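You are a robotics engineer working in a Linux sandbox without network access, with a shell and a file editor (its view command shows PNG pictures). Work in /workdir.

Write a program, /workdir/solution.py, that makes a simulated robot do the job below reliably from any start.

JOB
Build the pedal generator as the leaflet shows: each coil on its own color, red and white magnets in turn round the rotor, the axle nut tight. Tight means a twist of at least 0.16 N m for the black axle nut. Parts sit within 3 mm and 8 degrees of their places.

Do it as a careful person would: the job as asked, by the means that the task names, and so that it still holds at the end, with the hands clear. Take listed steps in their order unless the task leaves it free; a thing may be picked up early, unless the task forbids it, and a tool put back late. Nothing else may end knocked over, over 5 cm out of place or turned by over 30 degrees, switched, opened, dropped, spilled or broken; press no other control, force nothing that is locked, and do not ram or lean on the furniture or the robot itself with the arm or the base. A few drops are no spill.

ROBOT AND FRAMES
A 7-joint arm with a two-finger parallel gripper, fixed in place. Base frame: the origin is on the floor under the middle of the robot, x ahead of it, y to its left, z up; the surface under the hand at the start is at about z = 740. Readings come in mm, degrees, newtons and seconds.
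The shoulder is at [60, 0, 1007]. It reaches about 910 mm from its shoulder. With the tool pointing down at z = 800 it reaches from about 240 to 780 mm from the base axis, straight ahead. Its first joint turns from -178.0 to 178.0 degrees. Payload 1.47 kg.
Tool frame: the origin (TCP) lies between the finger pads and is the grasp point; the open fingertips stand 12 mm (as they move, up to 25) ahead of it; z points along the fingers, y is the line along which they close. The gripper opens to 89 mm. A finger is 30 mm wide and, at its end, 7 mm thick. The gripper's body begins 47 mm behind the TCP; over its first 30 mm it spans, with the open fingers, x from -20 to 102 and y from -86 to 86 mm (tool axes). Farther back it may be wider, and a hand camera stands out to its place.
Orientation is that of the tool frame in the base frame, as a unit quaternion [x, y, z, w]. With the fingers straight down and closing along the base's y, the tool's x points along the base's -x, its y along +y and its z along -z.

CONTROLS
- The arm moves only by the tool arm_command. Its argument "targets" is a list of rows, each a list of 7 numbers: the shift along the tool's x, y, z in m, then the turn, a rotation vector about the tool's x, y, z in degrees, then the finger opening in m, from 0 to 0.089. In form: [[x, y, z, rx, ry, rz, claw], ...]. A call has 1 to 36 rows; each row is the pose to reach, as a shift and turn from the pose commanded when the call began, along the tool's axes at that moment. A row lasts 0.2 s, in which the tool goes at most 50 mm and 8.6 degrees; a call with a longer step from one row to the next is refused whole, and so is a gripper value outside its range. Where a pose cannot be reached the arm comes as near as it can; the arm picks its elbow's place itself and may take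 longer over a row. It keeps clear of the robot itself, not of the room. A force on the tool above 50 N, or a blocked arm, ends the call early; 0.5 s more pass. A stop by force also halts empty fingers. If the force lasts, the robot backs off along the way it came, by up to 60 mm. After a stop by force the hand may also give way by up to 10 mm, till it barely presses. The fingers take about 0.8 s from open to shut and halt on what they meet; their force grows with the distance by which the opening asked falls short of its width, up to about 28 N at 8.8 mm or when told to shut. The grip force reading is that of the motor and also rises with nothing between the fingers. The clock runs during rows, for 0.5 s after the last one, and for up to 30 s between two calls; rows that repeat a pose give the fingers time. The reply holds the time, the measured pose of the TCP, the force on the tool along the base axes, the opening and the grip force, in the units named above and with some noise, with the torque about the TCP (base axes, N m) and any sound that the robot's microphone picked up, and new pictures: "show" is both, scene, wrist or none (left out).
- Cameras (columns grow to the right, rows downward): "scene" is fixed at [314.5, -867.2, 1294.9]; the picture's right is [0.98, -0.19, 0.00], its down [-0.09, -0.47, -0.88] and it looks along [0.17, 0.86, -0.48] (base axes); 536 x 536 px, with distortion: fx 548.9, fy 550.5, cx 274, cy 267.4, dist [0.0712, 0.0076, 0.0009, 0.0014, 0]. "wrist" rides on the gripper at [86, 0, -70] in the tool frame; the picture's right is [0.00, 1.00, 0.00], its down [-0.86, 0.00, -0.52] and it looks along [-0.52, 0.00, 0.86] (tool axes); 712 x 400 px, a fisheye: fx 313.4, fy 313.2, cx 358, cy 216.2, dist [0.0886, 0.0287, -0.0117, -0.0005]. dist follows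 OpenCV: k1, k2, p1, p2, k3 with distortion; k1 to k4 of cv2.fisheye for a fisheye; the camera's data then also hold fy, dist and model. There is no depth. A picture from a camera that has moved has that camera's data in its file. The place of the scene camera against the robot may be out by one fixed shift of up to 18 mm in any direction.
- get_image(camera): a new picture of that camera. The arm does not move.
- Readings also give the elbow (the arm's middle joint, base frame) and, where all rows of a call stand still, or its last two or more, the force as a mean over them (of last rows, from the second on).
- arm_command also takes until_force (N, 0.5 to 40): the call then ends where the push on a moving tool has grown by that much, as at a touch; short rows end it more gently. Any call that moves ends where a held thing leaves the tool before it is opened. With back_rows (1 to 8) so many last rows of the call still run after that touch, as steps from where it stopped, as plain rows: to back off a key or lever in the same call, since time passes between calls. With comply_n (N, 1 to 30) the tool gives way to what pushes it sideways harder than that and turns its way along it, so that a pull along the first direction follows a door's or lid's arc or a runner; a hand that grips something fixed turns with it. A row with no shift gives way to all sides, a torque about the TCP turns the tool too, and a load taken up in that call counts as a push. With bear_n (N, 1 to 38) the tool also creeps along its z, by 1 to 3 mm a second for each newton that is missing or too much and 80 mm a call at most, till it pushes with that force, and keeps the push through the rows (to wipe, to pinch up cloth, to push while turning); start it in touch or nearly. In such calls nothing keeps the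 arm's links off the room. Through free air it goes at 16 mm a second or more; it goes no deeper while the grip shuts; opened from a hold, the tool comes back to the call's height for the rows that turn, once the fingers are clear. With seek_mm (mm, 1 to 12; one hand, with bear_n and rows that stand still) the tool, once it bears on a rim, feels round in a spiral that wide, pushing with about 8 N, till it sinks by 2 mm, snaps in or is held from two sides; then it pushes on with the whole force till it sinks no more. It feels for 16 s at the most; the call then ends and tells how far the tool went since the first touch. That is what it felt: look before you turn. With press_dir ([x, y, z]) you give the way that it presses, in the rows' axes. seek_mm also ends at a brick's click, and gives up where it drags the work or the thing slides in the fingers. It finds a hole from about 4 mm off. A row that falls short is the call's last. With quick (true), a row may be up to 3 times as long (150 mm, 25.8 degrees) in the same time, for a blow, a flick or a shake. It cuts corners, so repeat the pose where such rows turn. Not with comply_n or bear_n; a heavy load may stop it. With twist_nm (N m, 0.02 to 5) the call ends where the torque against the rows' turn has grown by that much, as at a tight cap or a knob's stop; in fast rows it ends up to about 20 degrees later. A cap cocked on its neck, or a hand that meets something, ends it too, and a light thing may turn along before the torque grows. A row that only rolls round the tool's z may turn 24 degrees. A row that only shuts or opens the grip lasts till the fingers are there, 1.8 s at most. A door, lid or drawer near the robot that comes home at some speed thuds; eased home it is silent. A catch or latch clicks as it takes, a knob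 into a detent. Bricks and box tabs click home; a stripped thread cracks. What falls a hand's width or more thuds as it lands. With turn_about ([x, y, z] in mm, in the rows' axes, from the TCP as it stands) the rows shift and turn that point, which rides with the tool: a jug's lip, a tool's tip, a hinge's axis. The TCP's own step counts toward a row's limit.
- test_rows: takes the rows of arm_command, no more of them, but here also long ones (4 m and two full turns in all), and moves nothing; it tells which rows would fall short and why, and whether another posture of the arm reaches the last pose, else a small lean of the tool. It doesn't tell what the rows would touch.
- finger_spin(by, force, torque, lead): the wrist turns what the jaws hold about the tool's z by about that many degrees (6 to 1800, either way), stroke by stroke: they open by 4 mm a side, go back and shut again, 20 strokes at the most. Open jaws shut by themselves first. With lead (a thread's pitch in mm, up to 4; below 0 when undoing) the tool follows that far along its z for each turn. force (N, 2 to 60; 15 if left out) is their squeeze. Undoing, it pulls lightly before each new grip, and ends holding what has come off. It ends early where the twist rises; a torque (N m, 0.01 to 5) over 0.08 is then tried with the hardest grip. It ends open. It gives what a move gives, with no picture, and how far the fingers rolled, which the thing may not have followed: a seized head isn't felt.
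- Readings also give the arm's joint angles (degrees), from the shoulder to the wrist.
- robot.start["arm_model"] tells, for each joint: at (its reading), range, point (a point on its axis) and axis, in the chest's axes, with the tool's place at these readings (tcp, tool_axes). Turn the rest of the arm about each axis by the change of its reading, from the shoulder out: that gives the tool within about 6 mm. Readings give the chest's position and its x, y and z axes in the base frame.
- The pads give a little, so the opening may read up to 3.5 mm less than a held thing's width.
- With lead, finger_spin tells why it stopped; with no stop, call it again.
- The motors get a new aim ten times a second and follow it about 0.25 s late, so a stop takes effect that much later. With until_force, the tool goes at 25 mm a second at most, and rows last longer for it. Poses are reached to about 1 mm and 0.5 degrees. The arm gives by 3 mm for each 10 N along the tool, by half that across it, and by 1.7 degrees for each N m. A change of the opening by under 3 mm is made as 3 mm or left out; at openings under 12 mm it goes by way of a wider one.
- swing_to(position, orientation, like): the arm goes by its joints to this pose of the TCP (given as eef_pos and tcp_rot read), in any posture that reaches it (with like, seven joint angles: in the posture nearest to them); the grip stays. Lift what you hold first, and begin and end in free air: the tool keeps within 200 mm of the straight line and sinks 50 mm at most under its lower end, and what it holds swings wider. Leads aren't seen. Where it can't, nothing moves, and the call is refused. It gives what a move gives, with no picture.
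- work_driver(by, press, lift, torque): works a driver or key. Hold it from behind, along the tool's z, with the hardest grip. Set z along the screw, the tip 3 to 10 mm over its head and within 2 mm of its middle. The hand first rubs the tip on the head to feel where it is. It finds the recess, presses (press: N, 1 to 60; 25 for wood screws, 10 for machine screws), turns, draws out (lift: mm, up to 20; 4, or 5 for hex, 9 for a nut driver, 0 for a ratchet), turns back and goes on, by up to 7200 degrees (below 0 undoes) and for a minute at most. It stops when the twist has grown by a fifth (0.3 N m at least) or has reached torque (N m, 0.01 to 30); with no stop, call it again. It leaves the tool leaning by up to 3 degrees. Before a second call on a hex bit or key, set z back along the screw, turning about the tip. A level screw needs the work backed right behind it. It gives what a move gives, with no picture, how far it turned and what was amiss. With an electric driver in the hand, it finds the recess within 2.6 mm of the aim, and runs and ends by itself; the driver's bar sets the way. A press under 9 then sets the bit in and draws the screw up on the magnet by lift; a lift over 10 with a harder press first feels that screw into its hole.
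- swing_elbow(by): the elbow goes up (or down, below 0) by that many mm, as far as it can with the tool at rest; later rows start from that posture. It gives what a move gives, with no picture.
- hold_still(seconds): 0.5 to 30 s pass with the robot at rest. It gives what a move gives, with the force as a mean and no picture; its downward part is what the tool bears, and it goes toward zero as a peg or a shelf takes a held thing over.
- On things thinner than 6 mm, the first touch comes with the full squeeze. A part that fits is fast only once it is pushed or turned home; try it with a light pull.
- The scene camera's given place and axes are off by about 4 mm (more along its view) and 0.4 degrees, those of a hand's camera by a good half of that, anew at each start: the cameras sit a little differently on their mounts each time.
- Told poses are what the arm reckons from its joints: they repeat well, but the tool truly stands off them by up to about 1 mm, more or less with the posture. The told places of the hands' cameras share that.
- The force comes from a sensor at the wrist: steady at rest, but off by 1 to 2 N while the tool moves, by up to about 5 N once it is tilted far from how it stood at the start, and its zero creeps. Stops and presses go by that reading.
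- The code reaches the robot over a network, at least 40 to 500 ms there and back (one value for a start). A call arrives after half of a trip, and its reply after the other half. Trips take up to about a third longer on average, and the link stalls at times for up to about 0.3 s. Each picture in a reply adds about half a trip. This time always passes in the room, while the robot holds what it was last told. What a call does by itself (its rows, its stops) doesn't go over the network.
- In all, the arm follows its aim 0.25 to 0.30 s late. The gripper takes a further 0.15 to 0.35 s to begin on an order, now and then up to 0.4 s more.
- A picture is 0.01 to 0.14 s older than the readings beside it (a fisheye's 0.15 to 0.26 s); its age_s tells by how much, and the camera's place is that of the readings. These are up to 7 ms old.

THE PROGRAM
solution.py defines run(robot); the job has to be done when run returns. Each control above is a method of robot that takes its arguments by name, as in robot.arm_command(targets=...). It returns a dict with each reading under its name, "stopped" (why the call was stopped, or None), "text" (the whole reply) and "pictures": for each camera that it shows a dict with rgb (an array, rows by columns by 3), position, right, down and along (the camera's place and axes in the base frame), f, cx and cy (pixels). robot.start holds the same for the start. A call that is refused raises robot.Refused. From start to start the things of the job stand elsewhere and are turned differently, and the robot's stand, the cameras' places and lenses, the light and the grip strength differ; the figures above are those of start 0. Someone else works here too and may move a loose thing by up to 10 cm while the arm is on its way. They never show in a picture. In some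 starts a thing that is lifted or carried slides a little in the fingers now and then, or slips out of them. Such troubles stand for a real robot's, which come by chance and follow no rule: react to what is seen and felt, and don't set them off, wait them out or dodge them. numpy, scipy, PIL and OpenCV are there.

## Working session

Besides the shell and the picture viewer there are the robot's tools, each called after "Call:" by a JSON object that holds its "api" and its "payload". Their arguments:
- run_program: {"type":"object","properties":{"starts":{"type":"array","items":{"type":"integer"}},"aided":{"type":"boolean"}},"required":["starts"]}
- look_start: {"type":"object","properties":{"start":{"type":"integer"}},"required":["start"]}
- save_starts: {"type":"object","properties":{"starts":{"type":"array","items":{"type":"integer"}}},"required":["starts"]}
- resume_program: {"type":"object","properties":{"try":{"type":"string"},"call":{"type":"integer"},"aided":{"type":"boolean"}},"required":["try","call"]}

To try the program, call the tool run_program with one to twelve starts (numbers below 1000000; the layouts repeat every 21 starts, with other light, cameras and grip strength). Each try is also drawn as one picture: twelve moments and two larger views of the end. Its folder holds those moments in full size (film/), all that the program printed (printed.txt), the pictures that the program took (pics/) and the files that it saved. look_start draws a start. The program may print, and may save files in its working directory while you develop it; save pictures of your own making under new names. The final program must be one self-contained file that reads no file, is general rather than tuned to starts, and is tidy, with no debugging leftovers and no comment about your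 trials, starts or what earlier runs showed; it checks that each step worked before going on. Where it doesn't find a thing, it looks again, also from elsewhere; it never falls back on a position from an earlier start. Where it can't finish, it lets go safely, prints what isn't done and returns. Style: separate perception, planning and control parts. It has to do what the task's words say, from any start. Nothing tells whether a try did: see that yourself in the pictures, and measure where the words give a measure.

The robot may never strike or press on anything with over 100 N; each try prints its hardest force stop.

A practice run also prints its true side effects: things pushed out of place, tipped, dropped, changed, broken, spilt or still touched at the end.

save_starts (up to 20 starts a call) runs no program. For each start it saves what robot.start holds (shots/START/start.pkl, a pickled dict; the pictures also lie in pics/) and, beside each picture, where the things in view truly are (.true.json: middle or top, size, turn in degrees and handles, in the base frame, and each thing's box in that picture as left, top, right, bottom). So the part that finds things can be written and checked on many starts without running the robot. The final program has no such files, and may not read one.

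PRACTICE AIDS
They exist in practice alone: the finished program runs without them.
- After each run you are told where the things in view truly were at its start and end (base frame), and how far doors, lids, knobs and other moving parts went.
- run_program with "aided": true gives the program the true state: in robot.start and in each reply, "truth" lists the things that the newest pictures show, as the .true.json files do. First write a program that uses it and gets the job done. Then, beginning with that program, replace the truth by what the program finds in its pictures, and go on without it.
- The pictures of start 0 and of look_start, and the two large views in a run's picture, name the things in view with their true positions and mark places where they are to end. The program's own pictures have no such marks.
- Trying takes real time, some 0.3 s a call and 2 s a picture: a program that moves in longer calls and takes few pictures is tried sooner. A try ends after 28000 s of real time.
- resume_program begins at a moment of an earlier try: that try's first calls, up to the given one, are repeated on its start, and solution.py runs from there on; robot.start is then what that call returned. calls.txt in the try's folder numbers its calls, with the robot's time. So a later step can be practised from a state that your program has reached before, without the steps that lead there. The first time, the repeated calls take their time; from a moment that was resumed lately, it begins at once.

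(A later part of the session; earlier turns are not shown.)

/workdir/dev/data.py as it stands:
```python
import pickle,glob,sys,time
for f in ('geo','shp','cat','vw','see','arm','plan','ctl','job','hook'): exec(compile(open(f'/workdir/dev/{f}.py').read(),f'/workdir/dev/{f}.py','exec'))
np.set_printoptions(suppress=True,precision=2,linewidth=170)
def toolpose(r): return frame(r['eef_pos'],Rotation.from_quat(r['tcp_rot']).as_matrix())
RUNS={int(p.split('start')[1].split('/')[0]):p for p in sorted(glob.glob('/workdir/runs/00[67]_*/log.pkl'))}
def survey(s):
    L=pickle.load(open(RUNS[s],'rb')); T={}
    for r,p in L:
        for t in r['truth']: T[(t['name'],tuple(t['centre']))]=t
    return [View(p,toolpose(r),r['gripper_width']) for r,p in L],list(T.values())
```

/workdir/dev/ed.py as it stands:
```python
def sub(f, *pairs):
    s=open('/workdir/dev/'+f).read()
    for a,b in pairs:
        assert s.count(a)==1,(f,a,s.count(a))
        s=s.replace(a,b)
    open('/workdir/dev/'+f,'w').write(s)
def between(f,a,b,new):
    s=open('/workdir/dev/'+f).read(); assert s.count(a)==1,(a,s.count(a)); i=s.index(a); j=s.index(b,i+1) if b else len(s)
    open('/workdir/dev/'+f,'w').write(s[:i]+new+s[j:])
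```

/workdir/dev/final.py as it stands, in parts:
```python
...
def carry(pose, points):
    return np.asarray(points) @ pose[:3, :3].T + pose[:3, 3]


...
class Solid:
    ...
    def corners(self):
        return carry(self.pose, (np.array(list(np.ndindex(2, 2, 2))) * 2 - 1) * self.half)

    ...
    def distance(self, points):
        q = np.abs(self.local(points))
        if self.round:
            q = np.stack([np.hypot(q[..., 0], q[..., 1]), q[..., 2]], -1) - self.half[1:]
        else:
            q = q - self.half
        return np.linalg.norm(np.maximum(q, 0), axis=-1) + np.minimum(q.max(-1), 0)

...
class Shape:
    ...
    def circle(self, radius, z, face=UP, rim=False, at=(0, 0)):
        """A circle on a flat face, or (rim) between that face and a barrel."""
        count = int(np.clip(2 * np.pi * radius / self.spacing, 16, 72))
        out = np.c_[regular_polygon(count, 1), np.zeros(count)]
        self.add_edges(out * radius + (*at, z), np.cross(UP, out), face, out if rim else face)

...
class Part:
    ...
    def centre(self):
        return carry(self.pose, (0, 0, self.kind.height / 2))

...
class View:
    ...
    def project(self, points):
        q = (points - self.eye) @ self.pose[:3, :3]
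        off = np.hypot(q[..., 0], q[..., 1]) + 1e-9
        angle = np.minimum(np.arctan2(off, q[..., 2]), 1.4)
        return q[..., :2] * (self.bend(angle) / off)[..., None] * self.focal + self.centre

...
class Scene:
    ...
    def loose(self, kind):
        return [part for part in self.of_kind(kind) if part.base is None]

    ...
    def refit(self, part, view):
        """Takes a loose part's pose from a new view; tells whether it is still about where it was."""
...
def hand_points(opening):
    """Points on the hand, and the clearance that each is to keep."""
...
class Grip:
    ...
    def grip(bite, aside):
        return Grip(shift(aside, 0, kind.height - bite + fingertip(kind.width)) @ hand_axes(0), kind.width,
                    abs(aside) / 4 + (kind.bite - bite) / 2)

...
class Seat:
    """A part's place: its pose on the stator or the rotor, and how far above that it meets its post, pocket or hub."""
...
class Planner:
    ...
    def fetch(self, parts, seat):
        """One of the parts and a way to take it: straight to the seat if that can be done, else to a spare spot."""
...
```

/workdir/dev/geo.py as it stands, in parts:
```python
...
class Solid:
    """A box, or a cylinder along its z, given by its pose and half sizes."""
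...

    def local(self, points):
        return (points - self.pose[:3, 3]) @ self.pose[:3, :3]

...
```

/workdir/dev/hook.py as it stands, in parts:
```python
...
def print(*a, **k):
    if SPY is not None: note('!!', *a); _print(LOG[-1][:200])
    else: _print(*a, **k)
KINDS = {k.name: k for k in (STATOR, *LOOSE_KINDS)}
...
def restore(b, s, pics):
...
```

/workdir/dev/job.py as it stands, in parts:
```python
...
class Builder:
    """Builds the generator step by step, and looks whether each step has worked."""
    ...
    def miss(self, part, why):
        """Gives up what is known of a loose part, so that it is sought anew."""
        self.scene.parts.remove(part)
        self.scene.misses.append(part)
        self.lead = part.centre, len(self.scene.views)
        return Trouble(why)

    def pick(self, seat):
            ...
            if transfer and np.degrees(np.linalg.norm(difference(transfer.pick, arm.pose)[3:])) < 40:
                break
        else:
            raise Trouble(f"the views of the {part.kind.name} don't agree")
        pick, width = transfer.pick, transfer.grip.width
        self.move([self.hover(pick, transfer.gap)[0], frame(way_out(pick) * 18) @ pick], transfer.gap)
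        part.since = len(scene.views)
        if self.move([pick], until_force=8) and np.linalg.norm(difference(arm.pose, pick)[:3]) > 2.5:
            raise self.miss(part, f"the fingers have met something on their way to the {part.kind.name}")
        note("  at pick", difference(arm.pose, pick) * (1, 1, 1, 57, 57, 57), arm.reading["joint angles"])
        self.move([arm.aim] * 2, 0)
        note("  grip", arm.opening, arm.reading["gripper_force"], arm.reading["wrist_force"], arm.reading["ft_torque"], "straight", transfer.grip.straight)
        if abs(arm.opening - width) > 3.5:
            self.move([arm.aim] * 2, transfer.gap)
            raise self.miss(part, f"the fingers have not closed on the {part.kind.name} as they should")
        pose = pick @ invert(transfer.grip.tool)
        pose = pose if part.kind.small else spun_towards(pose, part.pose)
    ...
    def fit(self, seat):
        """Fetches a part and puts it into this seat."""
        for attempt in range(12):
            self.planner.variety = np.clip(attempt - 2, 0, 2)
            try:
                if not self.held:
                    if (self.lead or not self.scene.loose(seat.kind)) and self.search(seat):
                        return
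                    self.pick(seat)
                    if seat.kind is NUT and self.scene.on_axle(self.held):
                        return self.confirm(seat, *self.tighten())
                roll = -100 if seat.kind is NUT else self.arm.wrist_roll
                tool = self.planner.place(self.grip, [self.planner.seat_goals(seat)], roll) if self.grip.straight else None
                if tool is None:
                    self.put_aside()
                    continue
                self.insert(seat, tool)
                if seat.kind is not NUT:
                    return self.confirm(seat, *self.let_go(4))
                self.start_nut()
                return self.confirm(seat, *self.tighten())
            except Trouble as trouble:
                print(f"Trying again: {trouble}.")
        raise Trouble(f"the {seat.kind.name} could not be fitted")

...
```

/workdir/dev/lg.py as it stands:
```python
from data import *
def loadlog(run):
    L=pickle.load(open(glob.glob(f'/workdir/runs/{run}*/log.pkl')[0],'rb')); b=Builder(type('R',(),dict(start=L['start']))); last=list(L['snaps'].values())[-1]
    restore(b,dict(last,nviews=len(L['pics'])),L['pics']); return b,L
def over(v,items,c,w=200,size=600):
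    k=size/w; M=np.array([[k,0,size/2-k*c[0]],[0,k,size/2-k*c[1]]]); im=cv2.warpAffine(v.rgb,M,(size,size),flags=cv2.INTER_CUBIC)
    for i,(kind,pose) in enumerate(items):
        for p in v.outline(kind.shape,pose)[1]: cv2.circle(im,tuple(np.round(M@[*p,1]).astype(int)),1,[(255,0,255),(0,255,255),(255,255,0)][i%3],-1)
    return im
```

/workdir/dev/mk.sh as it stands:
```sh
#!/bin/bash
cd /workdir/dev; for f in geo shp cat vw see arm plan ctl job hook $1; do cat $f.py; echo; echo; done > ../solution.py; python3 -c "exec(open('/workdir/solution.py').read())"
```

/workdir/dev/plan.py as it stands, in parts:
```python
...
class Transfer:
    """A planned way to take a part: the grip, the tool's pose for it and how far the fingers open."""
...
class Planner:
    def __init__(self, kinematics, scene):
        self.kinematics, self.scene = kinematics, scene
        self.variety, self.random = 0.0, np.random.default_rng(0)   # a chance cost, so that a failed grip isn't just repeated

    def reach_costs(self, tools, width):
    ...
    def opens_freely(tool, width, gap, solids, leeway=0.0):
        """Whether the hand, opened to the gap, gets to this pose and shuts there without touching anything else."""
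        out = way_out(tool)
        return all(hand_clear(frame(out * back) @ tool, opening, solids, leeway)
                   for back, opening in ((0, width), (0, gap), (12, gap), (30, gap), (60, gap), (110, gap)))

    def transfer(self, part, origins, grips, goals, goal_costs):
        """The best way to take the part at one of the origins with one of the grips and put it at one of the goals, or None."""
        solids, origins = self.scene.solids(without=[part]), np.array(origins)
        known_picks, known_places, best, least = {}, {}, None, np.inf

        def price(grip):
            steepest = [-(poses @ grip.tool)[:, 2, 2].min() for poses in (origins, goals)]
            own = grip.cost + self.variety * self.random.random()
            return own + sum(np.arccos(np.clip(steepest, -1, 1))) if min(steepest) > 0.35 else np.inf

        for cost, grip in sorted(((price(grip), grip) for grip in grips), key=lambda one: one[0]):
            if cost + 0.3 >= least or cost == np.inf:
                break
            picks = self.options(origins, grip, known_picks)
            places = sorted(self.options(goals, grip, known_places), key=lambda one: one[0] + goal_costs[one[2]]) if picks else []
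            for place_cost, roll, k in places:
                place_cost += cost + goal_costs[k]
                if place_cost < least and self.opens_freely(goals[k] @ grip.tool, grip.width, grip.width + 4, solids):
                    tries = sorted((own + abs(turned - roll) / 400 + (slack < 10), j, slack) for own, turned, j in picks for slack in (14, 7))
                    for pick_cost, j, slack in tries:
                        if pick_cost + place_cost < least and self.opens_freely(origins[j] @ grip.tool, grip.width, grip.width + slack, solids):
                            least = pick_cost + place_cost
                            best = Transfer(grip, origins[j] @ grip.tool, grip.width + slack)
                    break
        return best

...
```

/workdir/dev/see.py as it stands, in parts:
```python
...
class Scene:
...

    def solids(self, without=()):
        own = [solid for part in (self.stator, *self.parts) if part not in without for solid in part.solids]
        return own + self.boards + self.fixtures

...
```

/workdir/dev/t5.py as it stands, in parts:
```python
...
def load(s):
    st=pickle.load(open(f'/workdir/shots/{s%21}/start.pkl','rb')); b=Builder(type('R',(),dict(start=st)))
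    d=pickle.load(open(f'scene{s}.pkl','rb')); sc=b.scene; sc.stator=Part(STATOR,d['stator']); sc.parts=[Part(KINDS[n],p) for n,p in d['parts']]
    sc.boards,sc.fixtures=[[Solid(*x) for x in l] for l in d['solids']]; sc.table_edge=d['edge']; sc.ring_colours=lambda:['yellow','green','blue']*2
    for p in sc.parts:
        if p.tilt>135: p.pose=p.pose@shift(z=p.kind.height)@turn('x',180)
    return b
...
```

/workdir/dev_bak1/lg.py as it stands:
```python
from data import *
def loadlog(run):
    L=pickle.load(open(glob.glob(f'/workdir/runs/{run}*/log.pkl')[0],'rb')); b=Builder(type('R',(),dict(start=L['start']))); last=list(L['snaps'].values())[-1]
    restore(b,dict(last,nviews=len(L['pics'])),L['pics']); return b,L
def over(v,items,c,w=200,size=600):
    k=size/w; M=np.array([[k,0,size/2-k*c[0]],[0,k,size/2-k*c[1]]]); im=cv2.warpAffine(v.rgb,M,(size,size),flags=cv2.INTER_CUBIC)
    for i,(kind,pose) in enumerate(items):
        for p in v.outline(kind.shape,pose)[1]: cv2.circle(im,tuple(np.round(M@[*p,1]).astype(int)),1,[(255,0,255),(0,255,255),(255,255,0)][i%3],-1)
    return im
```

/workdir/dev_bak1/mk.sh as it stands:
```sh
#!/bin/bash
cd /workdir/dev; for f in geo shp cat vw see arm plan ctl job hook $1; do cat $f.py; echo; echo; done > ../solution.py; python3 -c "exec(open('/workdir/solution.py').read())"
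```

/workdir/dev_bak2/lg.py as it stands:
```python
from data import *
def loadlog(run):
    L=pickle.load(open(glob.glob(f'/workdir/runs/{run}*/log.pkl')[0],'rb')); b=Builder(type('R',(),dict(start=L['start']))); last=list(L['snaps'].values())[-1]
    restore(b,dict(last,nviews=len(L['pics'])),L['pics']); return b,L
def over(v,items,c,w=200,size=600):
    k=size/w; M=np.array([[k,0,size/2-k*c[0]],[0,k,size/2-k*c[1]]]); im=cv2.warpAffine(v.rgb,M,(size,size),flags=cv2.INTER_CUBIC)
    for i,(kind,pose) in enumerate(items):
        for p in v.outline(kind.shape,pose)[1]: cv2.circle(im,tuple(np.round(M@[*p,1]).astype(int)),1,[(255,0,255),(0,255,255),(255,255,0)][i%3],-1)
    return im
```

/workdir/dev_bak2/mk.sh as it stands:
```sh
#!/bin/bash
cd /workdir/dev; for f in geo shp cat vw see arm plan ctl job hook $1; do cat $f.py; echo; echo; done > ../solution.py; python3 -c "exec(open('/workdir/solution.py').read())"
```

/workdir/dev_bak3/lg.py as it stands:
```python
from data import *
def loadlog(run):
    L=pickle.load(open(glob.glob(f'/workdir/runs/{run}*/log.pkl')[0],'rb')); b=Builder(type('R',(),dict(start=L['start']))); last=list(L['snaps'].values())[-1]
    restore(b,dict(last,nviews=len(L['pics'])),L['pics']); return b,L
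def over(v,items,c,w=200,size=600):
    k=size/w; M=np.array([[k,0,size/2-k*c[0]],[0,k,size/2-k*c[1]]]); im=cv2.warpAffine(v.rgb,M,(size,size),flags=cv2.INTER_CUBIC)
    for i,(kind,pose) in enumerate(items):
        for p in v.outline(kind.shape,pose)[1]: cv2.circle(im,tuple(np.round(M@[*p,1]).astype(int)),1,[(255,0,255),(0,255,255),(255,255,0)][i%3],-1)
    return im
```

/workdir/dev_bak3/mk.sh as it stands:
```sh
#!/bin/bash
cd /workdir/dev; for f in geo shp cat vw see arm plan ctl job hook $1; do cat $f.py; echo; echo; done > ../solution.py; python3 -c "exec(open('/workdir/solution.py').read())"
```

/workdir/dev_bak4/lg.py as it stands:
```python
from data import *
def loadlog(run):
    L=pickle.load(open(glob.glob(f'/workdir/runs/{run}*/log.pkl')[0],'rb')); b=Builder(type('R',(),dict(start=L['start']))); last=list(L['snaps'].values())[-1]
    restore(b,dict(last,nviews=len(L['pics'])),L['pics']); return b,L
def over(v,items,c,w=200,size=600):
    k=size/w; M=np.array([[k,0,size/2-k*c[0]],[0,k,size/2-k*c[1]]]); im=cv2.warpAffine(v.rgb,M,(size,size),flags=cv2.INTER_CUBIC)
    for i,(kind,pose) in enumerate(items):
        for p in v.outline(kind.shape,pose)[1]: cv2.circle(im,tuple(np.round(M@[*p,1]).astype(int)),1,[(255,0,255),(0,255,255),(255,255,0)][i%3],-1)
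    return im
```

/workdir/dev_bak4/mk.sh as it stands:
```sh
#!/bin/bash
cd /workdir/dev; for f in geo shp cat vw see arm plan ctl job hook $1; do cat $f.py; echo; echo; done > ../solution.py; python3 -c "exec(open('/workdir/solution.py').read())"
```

```bash
cd /workdir/dev; sed -n 1,20p ../runs/036*/notes.txt | cut -c1-100; cat > t15.py <<'E'
from lg import *
L=pickle.load(open('/workdir/runs/036_start60/log.pkl','rb'))
b=Builder(type('R',(),dict(start=L['start']))); s=L['snaps']['1']; restore(b,dict(s,nviews=s['nviews']+1),L['pics'])
seats=[Seat(KINDS[a],KINDS[c],p,e,d) for a,c,p,e,d in L['extra']]
v=b.scene.views[-1]; part=min(b.scene.loose(seats[1].kind),key=lambda p:np.linalg.norm(p.centre[:2]-(499,257))); b.scene.refit(part,v); _,tr=b.planner.fetch([part],seats[1])
print(tr.pick.round(2),tr.gap,tr.grip.tool[:3,3]); pts=carry(tr.pick,hand_points(round(tr.gap))[0])
for p in b.scene.parts:
    d=min(s.distance(pts).min() for s in p.solids)
    if d<30: print(p.kind.name,p.centre,'%.1f'%d)
print([s.distance(pts).min() for s in b.scene.boards+b.scene.fixtures])
im=cv2.resize(v.rgb,None,fx=2,fy=2,interpolation=cv2.INTER_CUBIC)
for q in v.project(pts[pts[:,2]<762]): cv2.circle(im,tuple(np.int32(2*q)),1,(255,0,255),-1)
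cv2.imwrite('/tmp/a.png',im[...,::-1])
E
python3 t15.py
```

```text
9 22   found rotor [656.34 329.16 773.7 ] tilt 0 score 0.72
9 22   found cover [ 680.61 -284.94  753.5 ] tilt 0 score 0.52
9 22   found pulley [ 710.23 -135.53  756.  ] tilt 0 score 0.75
9 22   found blue coil [569.39 168.08 758.  ] tilt 0 score 0.71
9 22   found blue coil [503.23 358.75 758.  ] tilt 0 score 0.70
9 22   found green coil [499.69 256.77 758.  ] tilt 0 score 0.63
9 22   found green coil [470.54 153.33 755.62] tilt 27 score 0.63
9 22   found yellow coil [497.44 208.6  758.  ] tilt 0 score 0.63
9 22   found yellow coil [554.24 281.62 758.  ] tilt 0 score 0.60
9 22   found red magnet [ 443.62 -303.62  750.8 ] tilt 90 score 0.64
9 22   found red magnet [ 548.98 -300.67  756.5 ] tilt 0 score 0.62
9 22   found red magnet [ 503.78 -240.22  756.5 ] tilt 0 score 0.62
9 22   found red magnet [599.88 -98.83 756.5 ] tilt 0 score 0.60
9 22   found nut [ 608.13 -147.    755.45] tilt 0 score 0.67
9 22   found sleeve [644.22 228.04 758.85] tilt 0 score 0.58
9 22   found white magnet [526.06 -72.71 748.5 ] tilt 0 score 0.61
9 22   found white magnet [ 562.76 -171.05  756.5 ] tilt 0 score 0.61
9 22   found white magnet [ 420.24 -145.29  748.5 ] tilt 0 score 0.57
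9 22   found white magnet [ 374.35 -176.06  748.5 ] tilt 0 score 0.49
9 22   found bearing [724.24 187.68 749.86] tilt 27 score 0.37
[[  0.99  -0.1   -0.   499.96]
 [ -0.1   -0.99   0.   256.87]
 [ -0.    -0.    -1.   778.67]
 [  0.     0.     0.     1.  ]] 44 [ 0.    0.   30.67]
green coil [499.96 256.87 758.  ] 7.1
yellow coil [497.44 208.6  758.  ] 2.2
yellow coil [554.24 281.62 758.  ] 21.0
[np.float64(289.4515638031078), np.float64(7.230123713559575), np.float64(138.37739580689825), np.float64(197.25745351071157)]
```

View /tmp/a.png

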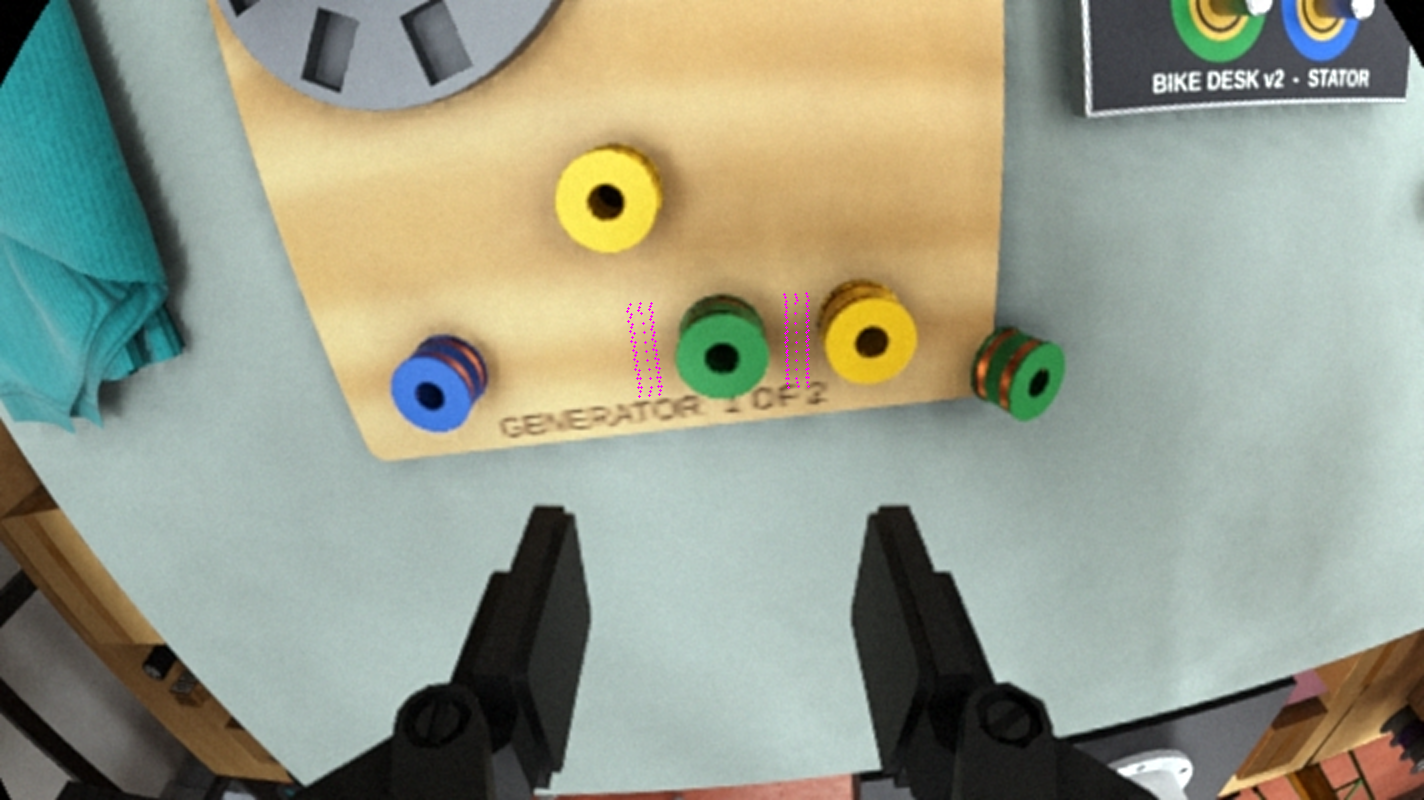

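```bash
cd /workdir/dev; cat >> t15.py <<'E'
im=cv2.resize(v.rgb,None,fx=5,fy=5,interpolation=cv2.INTER_CUBIC); im=np.uint8(255*(im/255)**0.55)
for k,s in enumerate(v.fingers):
    c=s.corners()
    for i in range(8):
        for j in range(i):
            if bin(i^j).count('1')==1:
                q=v.project(np.linspace(c[i],c[j],10)); cv2.polylines(im,[np.int32(5*q+2)],False,[(255,0,255),(0,255,255),(255,255,0),(255,0,0)][k%4],1)
print(v.opening)
cv2.imwrite('/tmp/a.png',im[1200:2000,1000:2700,::-1])
E
python3 t15.py | tail -1
```

```text
53.5
```

View /tmp/a.png

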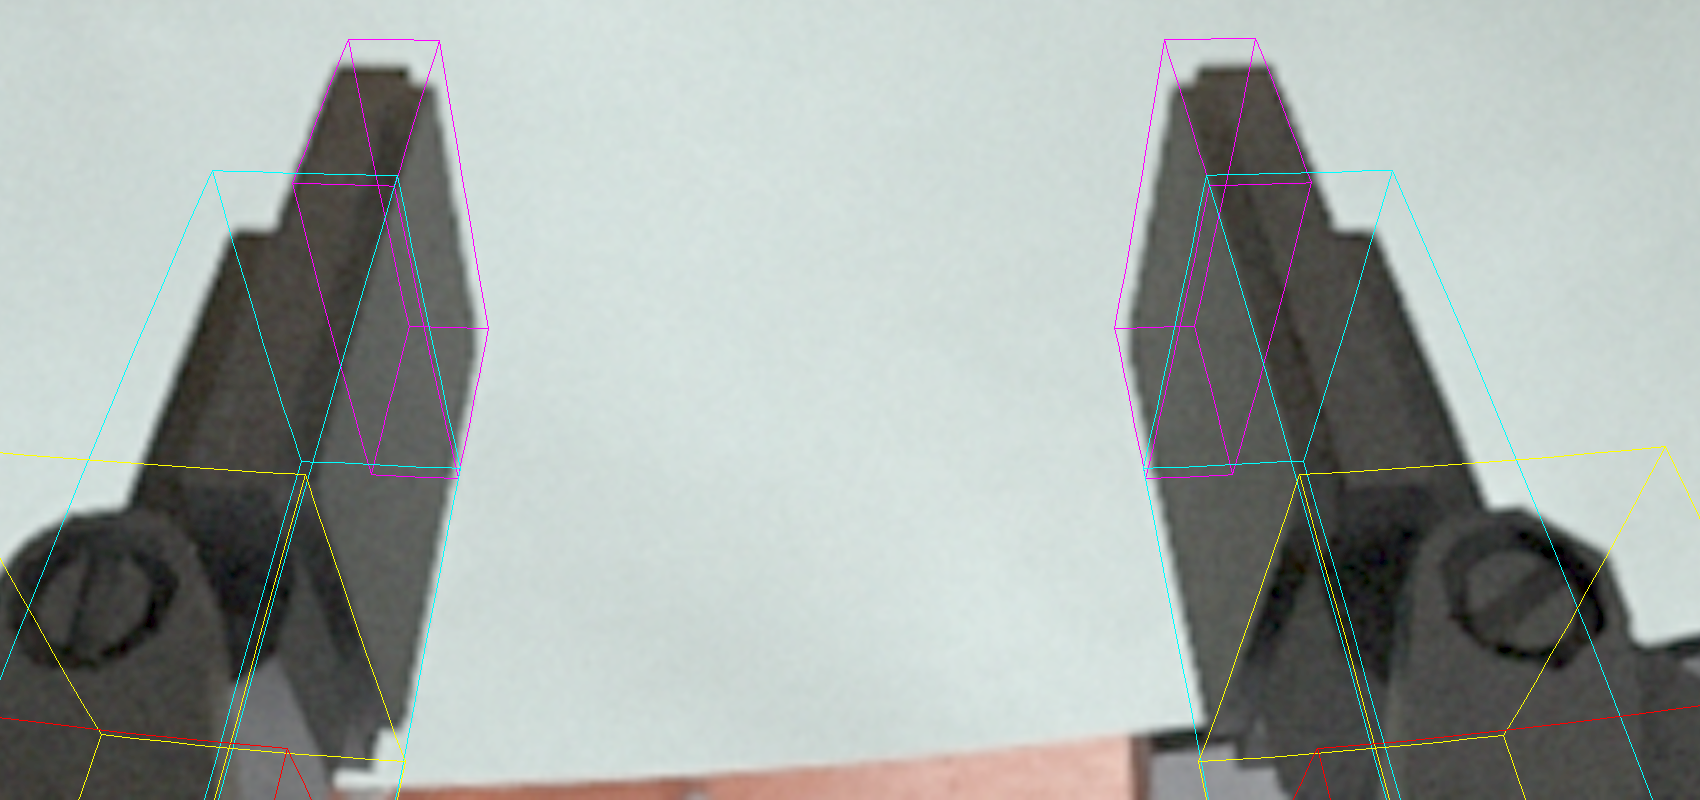

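```bash
cd /workdir/dev; python3 t5.py 12 22 23 24 25 26 27 29 30 31 > /tmp/old1.txt & python3 t5.py 32 35 36 37 38 39 40 41 42 7 > /tmp/old2.txt & sleep 3; python3 - <<'E'
exec(open('ed.py').read())
sub('geo.py',('''    def local(self, points):''','''    def grown(self, margin):
        return Solid(self.pose, self.half + margin, self.round)

    def local(self, points):'''))
sub('see.py',('''    def solids(self, without=()):
        own = [solid for part in''','''    def solids(self, without=(), margin=0.0):
        own = [solid.grown(margin) for part in'''))
sub('plan.py',('''        self.variety, self.random = 0.0, np.random.default_rng(0)   # a chance cost, so that a failed grip isn't just repeated
''','''        self.round = 0          # how often the present seat has been tried; later rounds vary the grips
        self.failures = []      # the tool poses of picks that have failed
'''),
('''    def transfer(self, part, origins,''','''    def regret(self, tool):
        """A cost for a pick that is much like one that has failed."""
        return 1.5 * sum(np.linalg.norm(tool[:3, 3] - one[:3, 3]) < 15 and abs(tool[:3, 1] @ one[:3, 1]) > 0.85 for one in self.failures)

    def transfer(self, part, origins,'''),
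('''        solids, origins = self.scene.solids(without=[part]), np.array(origins)
        known_picks, known_places, best, least = {}, {}, None, np.inf
''','''        solids, wide = (self.scene.solids([part], margin) for margin in (0, 3))
        approaches = [(14, wide, 0), (8, wide, 0.5), (7, solids, 1.2)]      # the fingers' slack, what to keep off, and the cost
        origins, chance = np.array(origins), np.random.default_rng(self.round)
        known_picks, known_places, best, least = {}, {}, None, np.inf
'''),
('own = grip.cost + self.variety * self.random.random()','own = grip.cost + np.clip(self.round - 2, 0, 2) * chance.random()'),
('''                    tries = sorted((own + abs(turned - roll) / 400 + (slack < 10), j, slack) for own, turned, j in picks for slack in (14, 7))
                    for pick_cost, j, slack in tries:
                        if pick_cost + place_cost < least and self.opens_freely(origins[j] @ grip.tool, grip.width, grip.width + slack, solids):
                            least = pick_cost + place_cost
                            best = Transfer(grip, origins[j] @ grip.tool, grip.width + slack)
''','''                    tries = [(place_cost + own + abs(turned - roll) / 400 + extra, origins[j] @ grip.tool, grip.width + slack, near)
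                             for own, turned, j in picks for slack, near, extra in approaches]
                    for total, pick, gap, near in sorted(tries, key=lambda one: one[0]):
                        total += self.regret(pick)
                        if total < least and self.opens_freely(pick, grip.width, gap, near):
                            least, best = total, Transfer(grip, pick, gap)
'''))
sub('job.py',('''        for attempt in range(12):
            self.planner.variety = np.clip(attempt - 2, 0, 2)
''','''        for attempt in range(20):
            self.planner.round = attempt
'''),
('''            raise self.miss(part, f"the fingers have met something''','''            self.planner.failures.append(pick)
            raise self.miss(part, f"the fingers have met something'''))
E
wait; python3 t5.py 12 22 23 24 25 26 27 29 30 31 > /tmp/new1.txt & python3 t5.py 32 35 36 37 38 39 40 41 42 7 > /tmp/new2.txt; wait; cat /tmp/old?.txt | cut -c1-330; echo; cat /tmp/new?.txt | cut -c1-330; python3 t15.py | head -8
```

```text
12 9s sleeve R(t90 c2.1 J91,45 l40,36 1s); rotor R(t0 c1.1 J-21,1 l8,8 0s); red mag R(t90 c3.3 J101,147 l45,44 2s) R(t90 c2.9 J-84,-154 l15,60 0s); red mag R(t0 c1.5 J-6,-0 l15,15 0s); white m R(t90 c1.7 J130,-30 l24,0 1s) R(t90 c2.9 J-84,-154 l15,59 0s); cover R(t0 c2.8 J-4,0 l32,32 0s); pulley R(t0 c1.5 J-1,1 l16,16 0s)
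22 4s blue co R(t25 c1.7 J39,-1 l6,23 1s); rotor R(t0 c1.1 J16,-1 l8,9 0s); cover R(t0 c2.8 J12,-0 l32,31 0s); pulley R(t17 c2.4 J-10,0 l15,31 1s)
23 4s green c R(t22 c2.0 J36,141 l19,40 1s); rotor R(t0 c1.1 J-31,-42 l8,8 0s); cover R(t0 c2.8 J-7,-1 l24,25 0s)
24 4s rotor R(t0 c1.1 J30,39 l8,7 0s); white m R(t90 c4.2 J-154,-60 l60,15 0s); cover R(t0 c2.1 J5,-1 l8,9 0s)
25 3s rotor R(t0 c1.1 J20,0 l8,8 0s); red mag R(t0 c1.5 J-9,-0 l15,15 0s); white m R(t90 c2.4 J-88,-154 l15,61 0s); cover R(t0 c2.8 J11,-0 l32,33 0s)
26 3s yellow  R(t0 c1.2 J4,-0 l8,9 0s); red mag d(t0 c2.0 J-29,-24 l0,0 0s); cover R(t6 c2.8 J1,0 l30,31 0s); bearing R(t36 c1.7 J-126,-47 l28,8 1s)
27 4s sleeve R(t90 c2.1 J-9,-16 l40,34 0s); white m R(t0 c2.1 J46,63 l15,15 0s); cover R(t0 c2.8 J-3,-0 l32,32 0s); pulley R(t0 c1.4 J-4,0 l8,9 0s); bearing d(t0 c2.0 J-71,-49 l0,0 0s)
29 4s sleeve R(t90 c2.1 J100,46 l40,36 0s); white m S(t0 c0.0 J-21,-30 l0,1 0s); red mag R(t90 c1.7 J32,119 l0,0 1s) R(t90 c2.8 J53,0 l30,45 0s); cover R(t0 c2.6 J6,-2 l16,17 0s)
30 6s blue co d(t19 c1.0 J-156,9 l19,0 1s); rotor R(t0 c1.1 J-28,-41 l8,8 0s); red mag R(t90 c3.0 J-15,-30 l0,0 2s) R(t90 c2.9 J-84,-154 l15,60 0s); cover R(t0 c2.1 J4,-0 l8,9 0s)
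31 3s rotor R(t6 c1.1 J-5,-1 l11,17 0s); cover R(t0 c2.1 J2,-0 l8,8 0s)
32 4s rotor R(t6 c1.1 J-30,0 l20,25 0s); red mag R(t38 c2.9 J42,147 l7,45 1s); cover R(t0 c2.8 J-8,0 l24,24 0s); pulley R(t0 c1.4 J7,1 l8,8 0s)
35 4s sleeve R(t90 c2.1 J-123,-45 l40,35 1s); cover R(t6 c2.1 J13,0 l6,8 0s)
36 7s sleeve R(t90 c1.7 J-42,-146 l30,44 1s); red mag R(t90 c4.0 J119,55 l45,30 0s); white m R(t91 c1.2 J-6,-59 l1,1 1s) R(t90 c2.9 J84,156 l15,59 0s); cover R(t0 c2.6 J-5,-0 l16,16 0s); nut R(t38 c1.7 J107,62 l22,15 1s)
37 4s yellow  R(t19 c2.4 J-43,-0 l17,24 2s); cover R(t8 c2.6 J5,-1 l13,15 0s)
38 2s cover R(t6 c2.8 J8,-0 l34,39 0s); pulley R(t17 c1.5 J45,-2 l1,16 0s)
39 2s red mag R(t90 c2.8 J66,147 l30,45 0s); bearing FAIL !!
40 3s rotor R(t7 c1.1 J-1,2 l10,16 0s); bearing R(t32 c1.7 J73,42 l24,8 0s)
41 2s red mag R(t0 c1.5 J-20,1 l15,15 0s); cover R(t0 c2.8 J-11,-0 l24,24 0s); pulley R(t0 c1.5 J-2,3 l16,16 0s)
42 3s red mag d(t3 c0.0 J-167,83 l3,0 0s); cover R(t0 c2.1 J2,-1 l8,8 0s); nut d(t29 c2.0 J125,58 l29,0 0s)
7 4s yellow  R(t0 c1.2 J3,1 l8,8 0s); sleeve R(t90 c1.7 J-43,-148 l30,46 1s); cover R(t5 c2.8 J-28,-0 l27,32 0s)

12 10s sleeve R(t90 c2.1 J91,45 l40,36 1s); rotor R(t0 c1.1 J-21,1 l8,8 0s); red mag R(t90 c3.3 J101,147 l45,44 2s) R(t90 c2.9 J-84,-154 l15,60 0s); red mag R(t0 c1.5 J-6,-0 l15,15 0s); white m R(t90 c1.7 J130,-30 l24,0 1s) R(t90 c2.9 J-84,-154 l15,59 0s); cover R(t0 c2.8 J-4,0 l32,32 0s); pulley R(t0 c1.5 J-1,1 l16,16 0s)
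22 5s blue co R(t25 c1.7 J39,-1 l6,23 1s); rotor R(t0 c1.1 J16,-1 l8,9 0s); cover R(t0 c2.8 J12,-0 l32,31 0s); pulley R(t17 c2.4 J-10,0 l15,31 1s)
23 4s green c R(t22 c2.0 J36,141 l19,40 1s); rotor R(t0 c1.1 J-31,-42 l8,8 0s); cover R(t0 c2.8 J-7,-1 l24,25 0s)
24 4s rotor R(t0 c1.1 J30,39 l8,7 0s); white m R(t90 c4.2 J-154,-60 l60,15 1s); cover R(t0 c2.1 J5,-1 l8,9 0s)
25 5s rotor R(t0 c1.1 J20,0 l8,8 0s); red mag R(t0 c1.5 J-9,-0 l15,15 0s); white m R(t90 c3.3 J-88,-154 l15,61 1s); cover R(t0 c2.8 J11,-0 l32,33 0s)
26 4s yellow  R(t0 c1.2 J4,-0 l8,9 1s); red mag d(t0 c2.0 J-29,-24 l0,0 0s); cover R(t6 c2.8 J1,0 l30,31 0s); bearing R(t36 c1.7 J-126,-47 l28,8 1s)
27 5s sleeve R(t90 c2.1 J-9,-16 l40,34 0s); white m R(t0 c2.1 J46,63 l15,15 0s); cover R(t0 c2.8 J-3,-0 l32,32 0s); pulley R(t0 c1.4 J-4,0 l8,9 0s); bearing d(t0 c2.0 J-71,-49 l0,0 1s)
29 5s sleeve R(t90 c2.1 J100,46 l40,36 1s); white m S(t0 c0.0 J-21,-30 l0,1 0s); red mag R(t90 c1.7 J32,119 l0,0 1s) R(t90 c2.8 J53,0 l30,45 0s); cover R(t0 c2.6 J6,-2 l16,17 0s)
30 5s blue co d(t19 c1.0 J-156,9 l19,0 1s); rotor R(t0 c1.1 J-28,-41 l8,8 0s); red mag R(t90 c3.0 J-15,-30 l0,0 1s) R(t90 c2.9 J-84,-154 l15,60 0s); cover R(t0 c2.1 J4,-0 l8,9 0s)
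31 4s rotor R(t6 c1.1 J-5,-1 l11,17 0s); cover R(t0 c2.1 J2,-0 l8,8 0s)
32 4s rotor R(t6 c1.1 J-30,0 l20,25 0s); red mag R(t38 c2.9 J42,147 l7,45 1s); cover R(t0 c2.8 J-8,0 l24,24 0s); pulley R(t0 c1.4 J7,1 l8,8 0s)
35 3s sleeve R(t90 c2.1 J-123,-45 l40,35 1s); cover R(t6 c2.1 J13,0 l6,8 0s)
36 6s sleeve R(t90 c1.7 J-42,-146 l30,44 1s); red mag R(t90 c4.0 J119,55 l45,30 0s); white m R(t91 c1.2 J-6,-59 l1,1 1s) R(t90 c2.9 J84,156 l15,59 0s); cover R(t0 c2.6 J-5,-0 l16,16 0s); nut R(t38 c1.7 J107,62 l22,15 1s)
37 5s yellow  R(t19 c2.4 J-43,-0 l17,24 2s); cover R(t8 c2.6 J5,-1 l13,15 0s)
38 4s cover R(t6 c2.8 J8,-0 l34,39 0s); pulley R(t17 c1.5 J45,-2 l1,16 0s)
39 4s red mag R(t90 c2.8 J66,147 l30,45 0s); bearing FAIL !!
40 5s rotor R(t7 c1.1 J-1,2 l10,16 0s); bearing R(t32 c1.7 J73,42 l24,8 1s)
41 4s red mag R(t0 c1.5 J-20,1 l15,15 0s); cover R(t0 c2.8 J-11,-0 l24,24 0s); pulley R(t0 c1.5 J-2,3 l16,16 0s)
42 3s red mag d(t3 c0.0 J-167,83 l3,0 0s); cover R(t0 c2.1 J2,-1 l8,8 0s); nut d(t29 c2.0 J125,58 l29,0 0s)
7 3s yellow  R(t0 c1.2 J3,1 l8,8 0s); sleeve R(t90 c1.7 J-43,-148 l30,46 1s); cover R(t5 c2.8 J-28,-0 l27,32 0s)
[[  0.59   0.81  -0.   499.96]
 [  0.81  -0.59   0.   256.87]
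 [  0.    -0.    -1.   778.67]
 [  0.     0.     0.     1.  ]] 44 [ 0.    0.   30.67]
green coil [499.96 256.87 758.  ] 7.1
yellow coil [497.44 208.6  758.  ] 10.1
yellow coil [554.24 281.62 758.  ] 21.4
[np.float64(304.5972334981332), np.float64(7.2301237135596885), np.float64(112.36918101838367), np.float64(224.7630612936433)]
```

```bash
cd /workdir/dev; ./mk.sh r1
```

```text
(no output)
```

Call:
{"api": "run_program", "payload": {"starts": [50]}}

```text
start 50: the program ran to its end; ended at 6594 s after 669 calls; force stops 0; side effects: none; picture: runs/037_start50/film.png
truly, at the start (base frame, mm): stator plate middle [494.0, -120.0, 794.0], turned -40.0 degrees; yellow coil middle [555.0, 135.0, 758.0], turned -90.0 degrees; green coil middle [568.0, 250.0, 758.0], turned 26.0 degrees; blue coil middle [596.0, 81.0, 758.0], turned 177.0 degrees; yellow coil middle [404.0, 133.0, 750.0], turned 155.0 degrees; green coil middle [501.0, 135.0, 758.0], turned -90.0 degrees; blue coil middle [507.0, 222.0, 758.0], turned 21.0 degrees; brass axle sleeve middle [749.0, 61.0, 751.0], turned 85.0 degrees; magnet rotor middle [713.0, 192.0, 774.0], turned -176.0 degrees; north magnet middle [480.0, -265.0, 756.0], turned -51.0 degrees; south magnet middle [516.0, -282.0, 756.0], turned -94.0 degrees; north magnet middle [545.0, -509.0, 751.0], turned 132.0 degrees; south magnet middle [568.0, -358.0, 756.0], turned 79.0 degrees; north magnet middle [386.0, -363.0, 748.0], turned -67.0 degrees; south magnet middle [366.0, -278.0, 748.0], turned -144.0 degrees; north magnet middle [469.0, -344.0, 756.0], turned -63.0 degrees
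truly, at the end (base frame, mm): stator plate middle [494.0, -121.0, 794.0], turned -40.0 degrees; yellow coil middle [530.0, -150.0, 763.0], turned -122.0 degrees; green coil middle [451.0, -137.0, 763.0], turned -37.0 degrees; blue coil middle [487.0, -166.0, 763.0], turned -58.0 degrees; magnet rotor middle [494.0, -121.0, 800.0], turned 154.0 degrees; north magnet middle [475.0, -162.0, 786.0], turned -116.0 degrees; south magnet middle [510.0, -164.0, 786.0], turned 109.0 degrees; south magnet middle [451.0, -136.0, 786.0], turned -161.0 degrees; steel keeper disc middle [494.0, -121.0, 802.0], turned 94.0 degrees; teal drive pulley middle [494.0, -121.0, 817.0], turned 154.0 degrees; thrust bearing middle [494.0, -121.0, 830.0], turned 90.0 degrees; black axle nut middle [494.0, -120.0, 842.0], turned -124.0 degrees; magnet kit board middle [595.0, -365.0, 744.0], turned -90.0 degrees; coil kit board middle [593.0, 135.0, 744.0], turned -90.0 degrees; pedal generator leaflet middle [869.0, -153.0, 873.0], turned -91.0 degrees
16 52 !! Trying again: the fingers have not closed on the yellow coil as they should.
156 335 !! Trying again: the red magnet has slipped out of the fingers.
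160 347 !! Trying again: the red magnet isn't where it was.
239 546 !! Trying again: the views of the red magnet don't agree.
338 756 !! Trying again: the bearing isn't seen in its place.
367 847 !! Trying again: the nut has slipped out of the fingers.
393 1412 !! Trying again: the nut doesn't come tight.
420 1982 !! Trying again: the nut doesn't come tight.
447 2548 !! Trying again: the nut doesn't come tight.
474 3107 !! Trying again: the nut doesn't come tight.
501 3676 !! Trying again: the nut doesn't come tight.
528 4253 !! Trying again: the nut doesn't come tight.
555 4830 !! Trying again: the nut doesn't come tight.
582 5387 !! Trying again: the nut doesn't come tight.
612 5958 !! Trying again: the nut doesn't come tight.
642 6473 !! Trying again: the nut doesn't come tight.
655 6530 !! Trying again: the nut isn't where it was.
668 6563 !! Trying again: no nut is found within reach.
668 6563 !! Trying again: no nut is found within reach.
668 6563 !! Trying again: no nut is found within reach.
668 6563 !! Trying again: no nut is found within reach.
668 6563 !! Trying again: no nut is found within reach.
668 6563 !! Trying again: no nut is found within reach.
668 6563 !! Trying again: no nut is found within reach.
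668 6563 !! Trying again: no nut is found within reach.
668 6563 !! GAVE UP the nut could not be fitted
```

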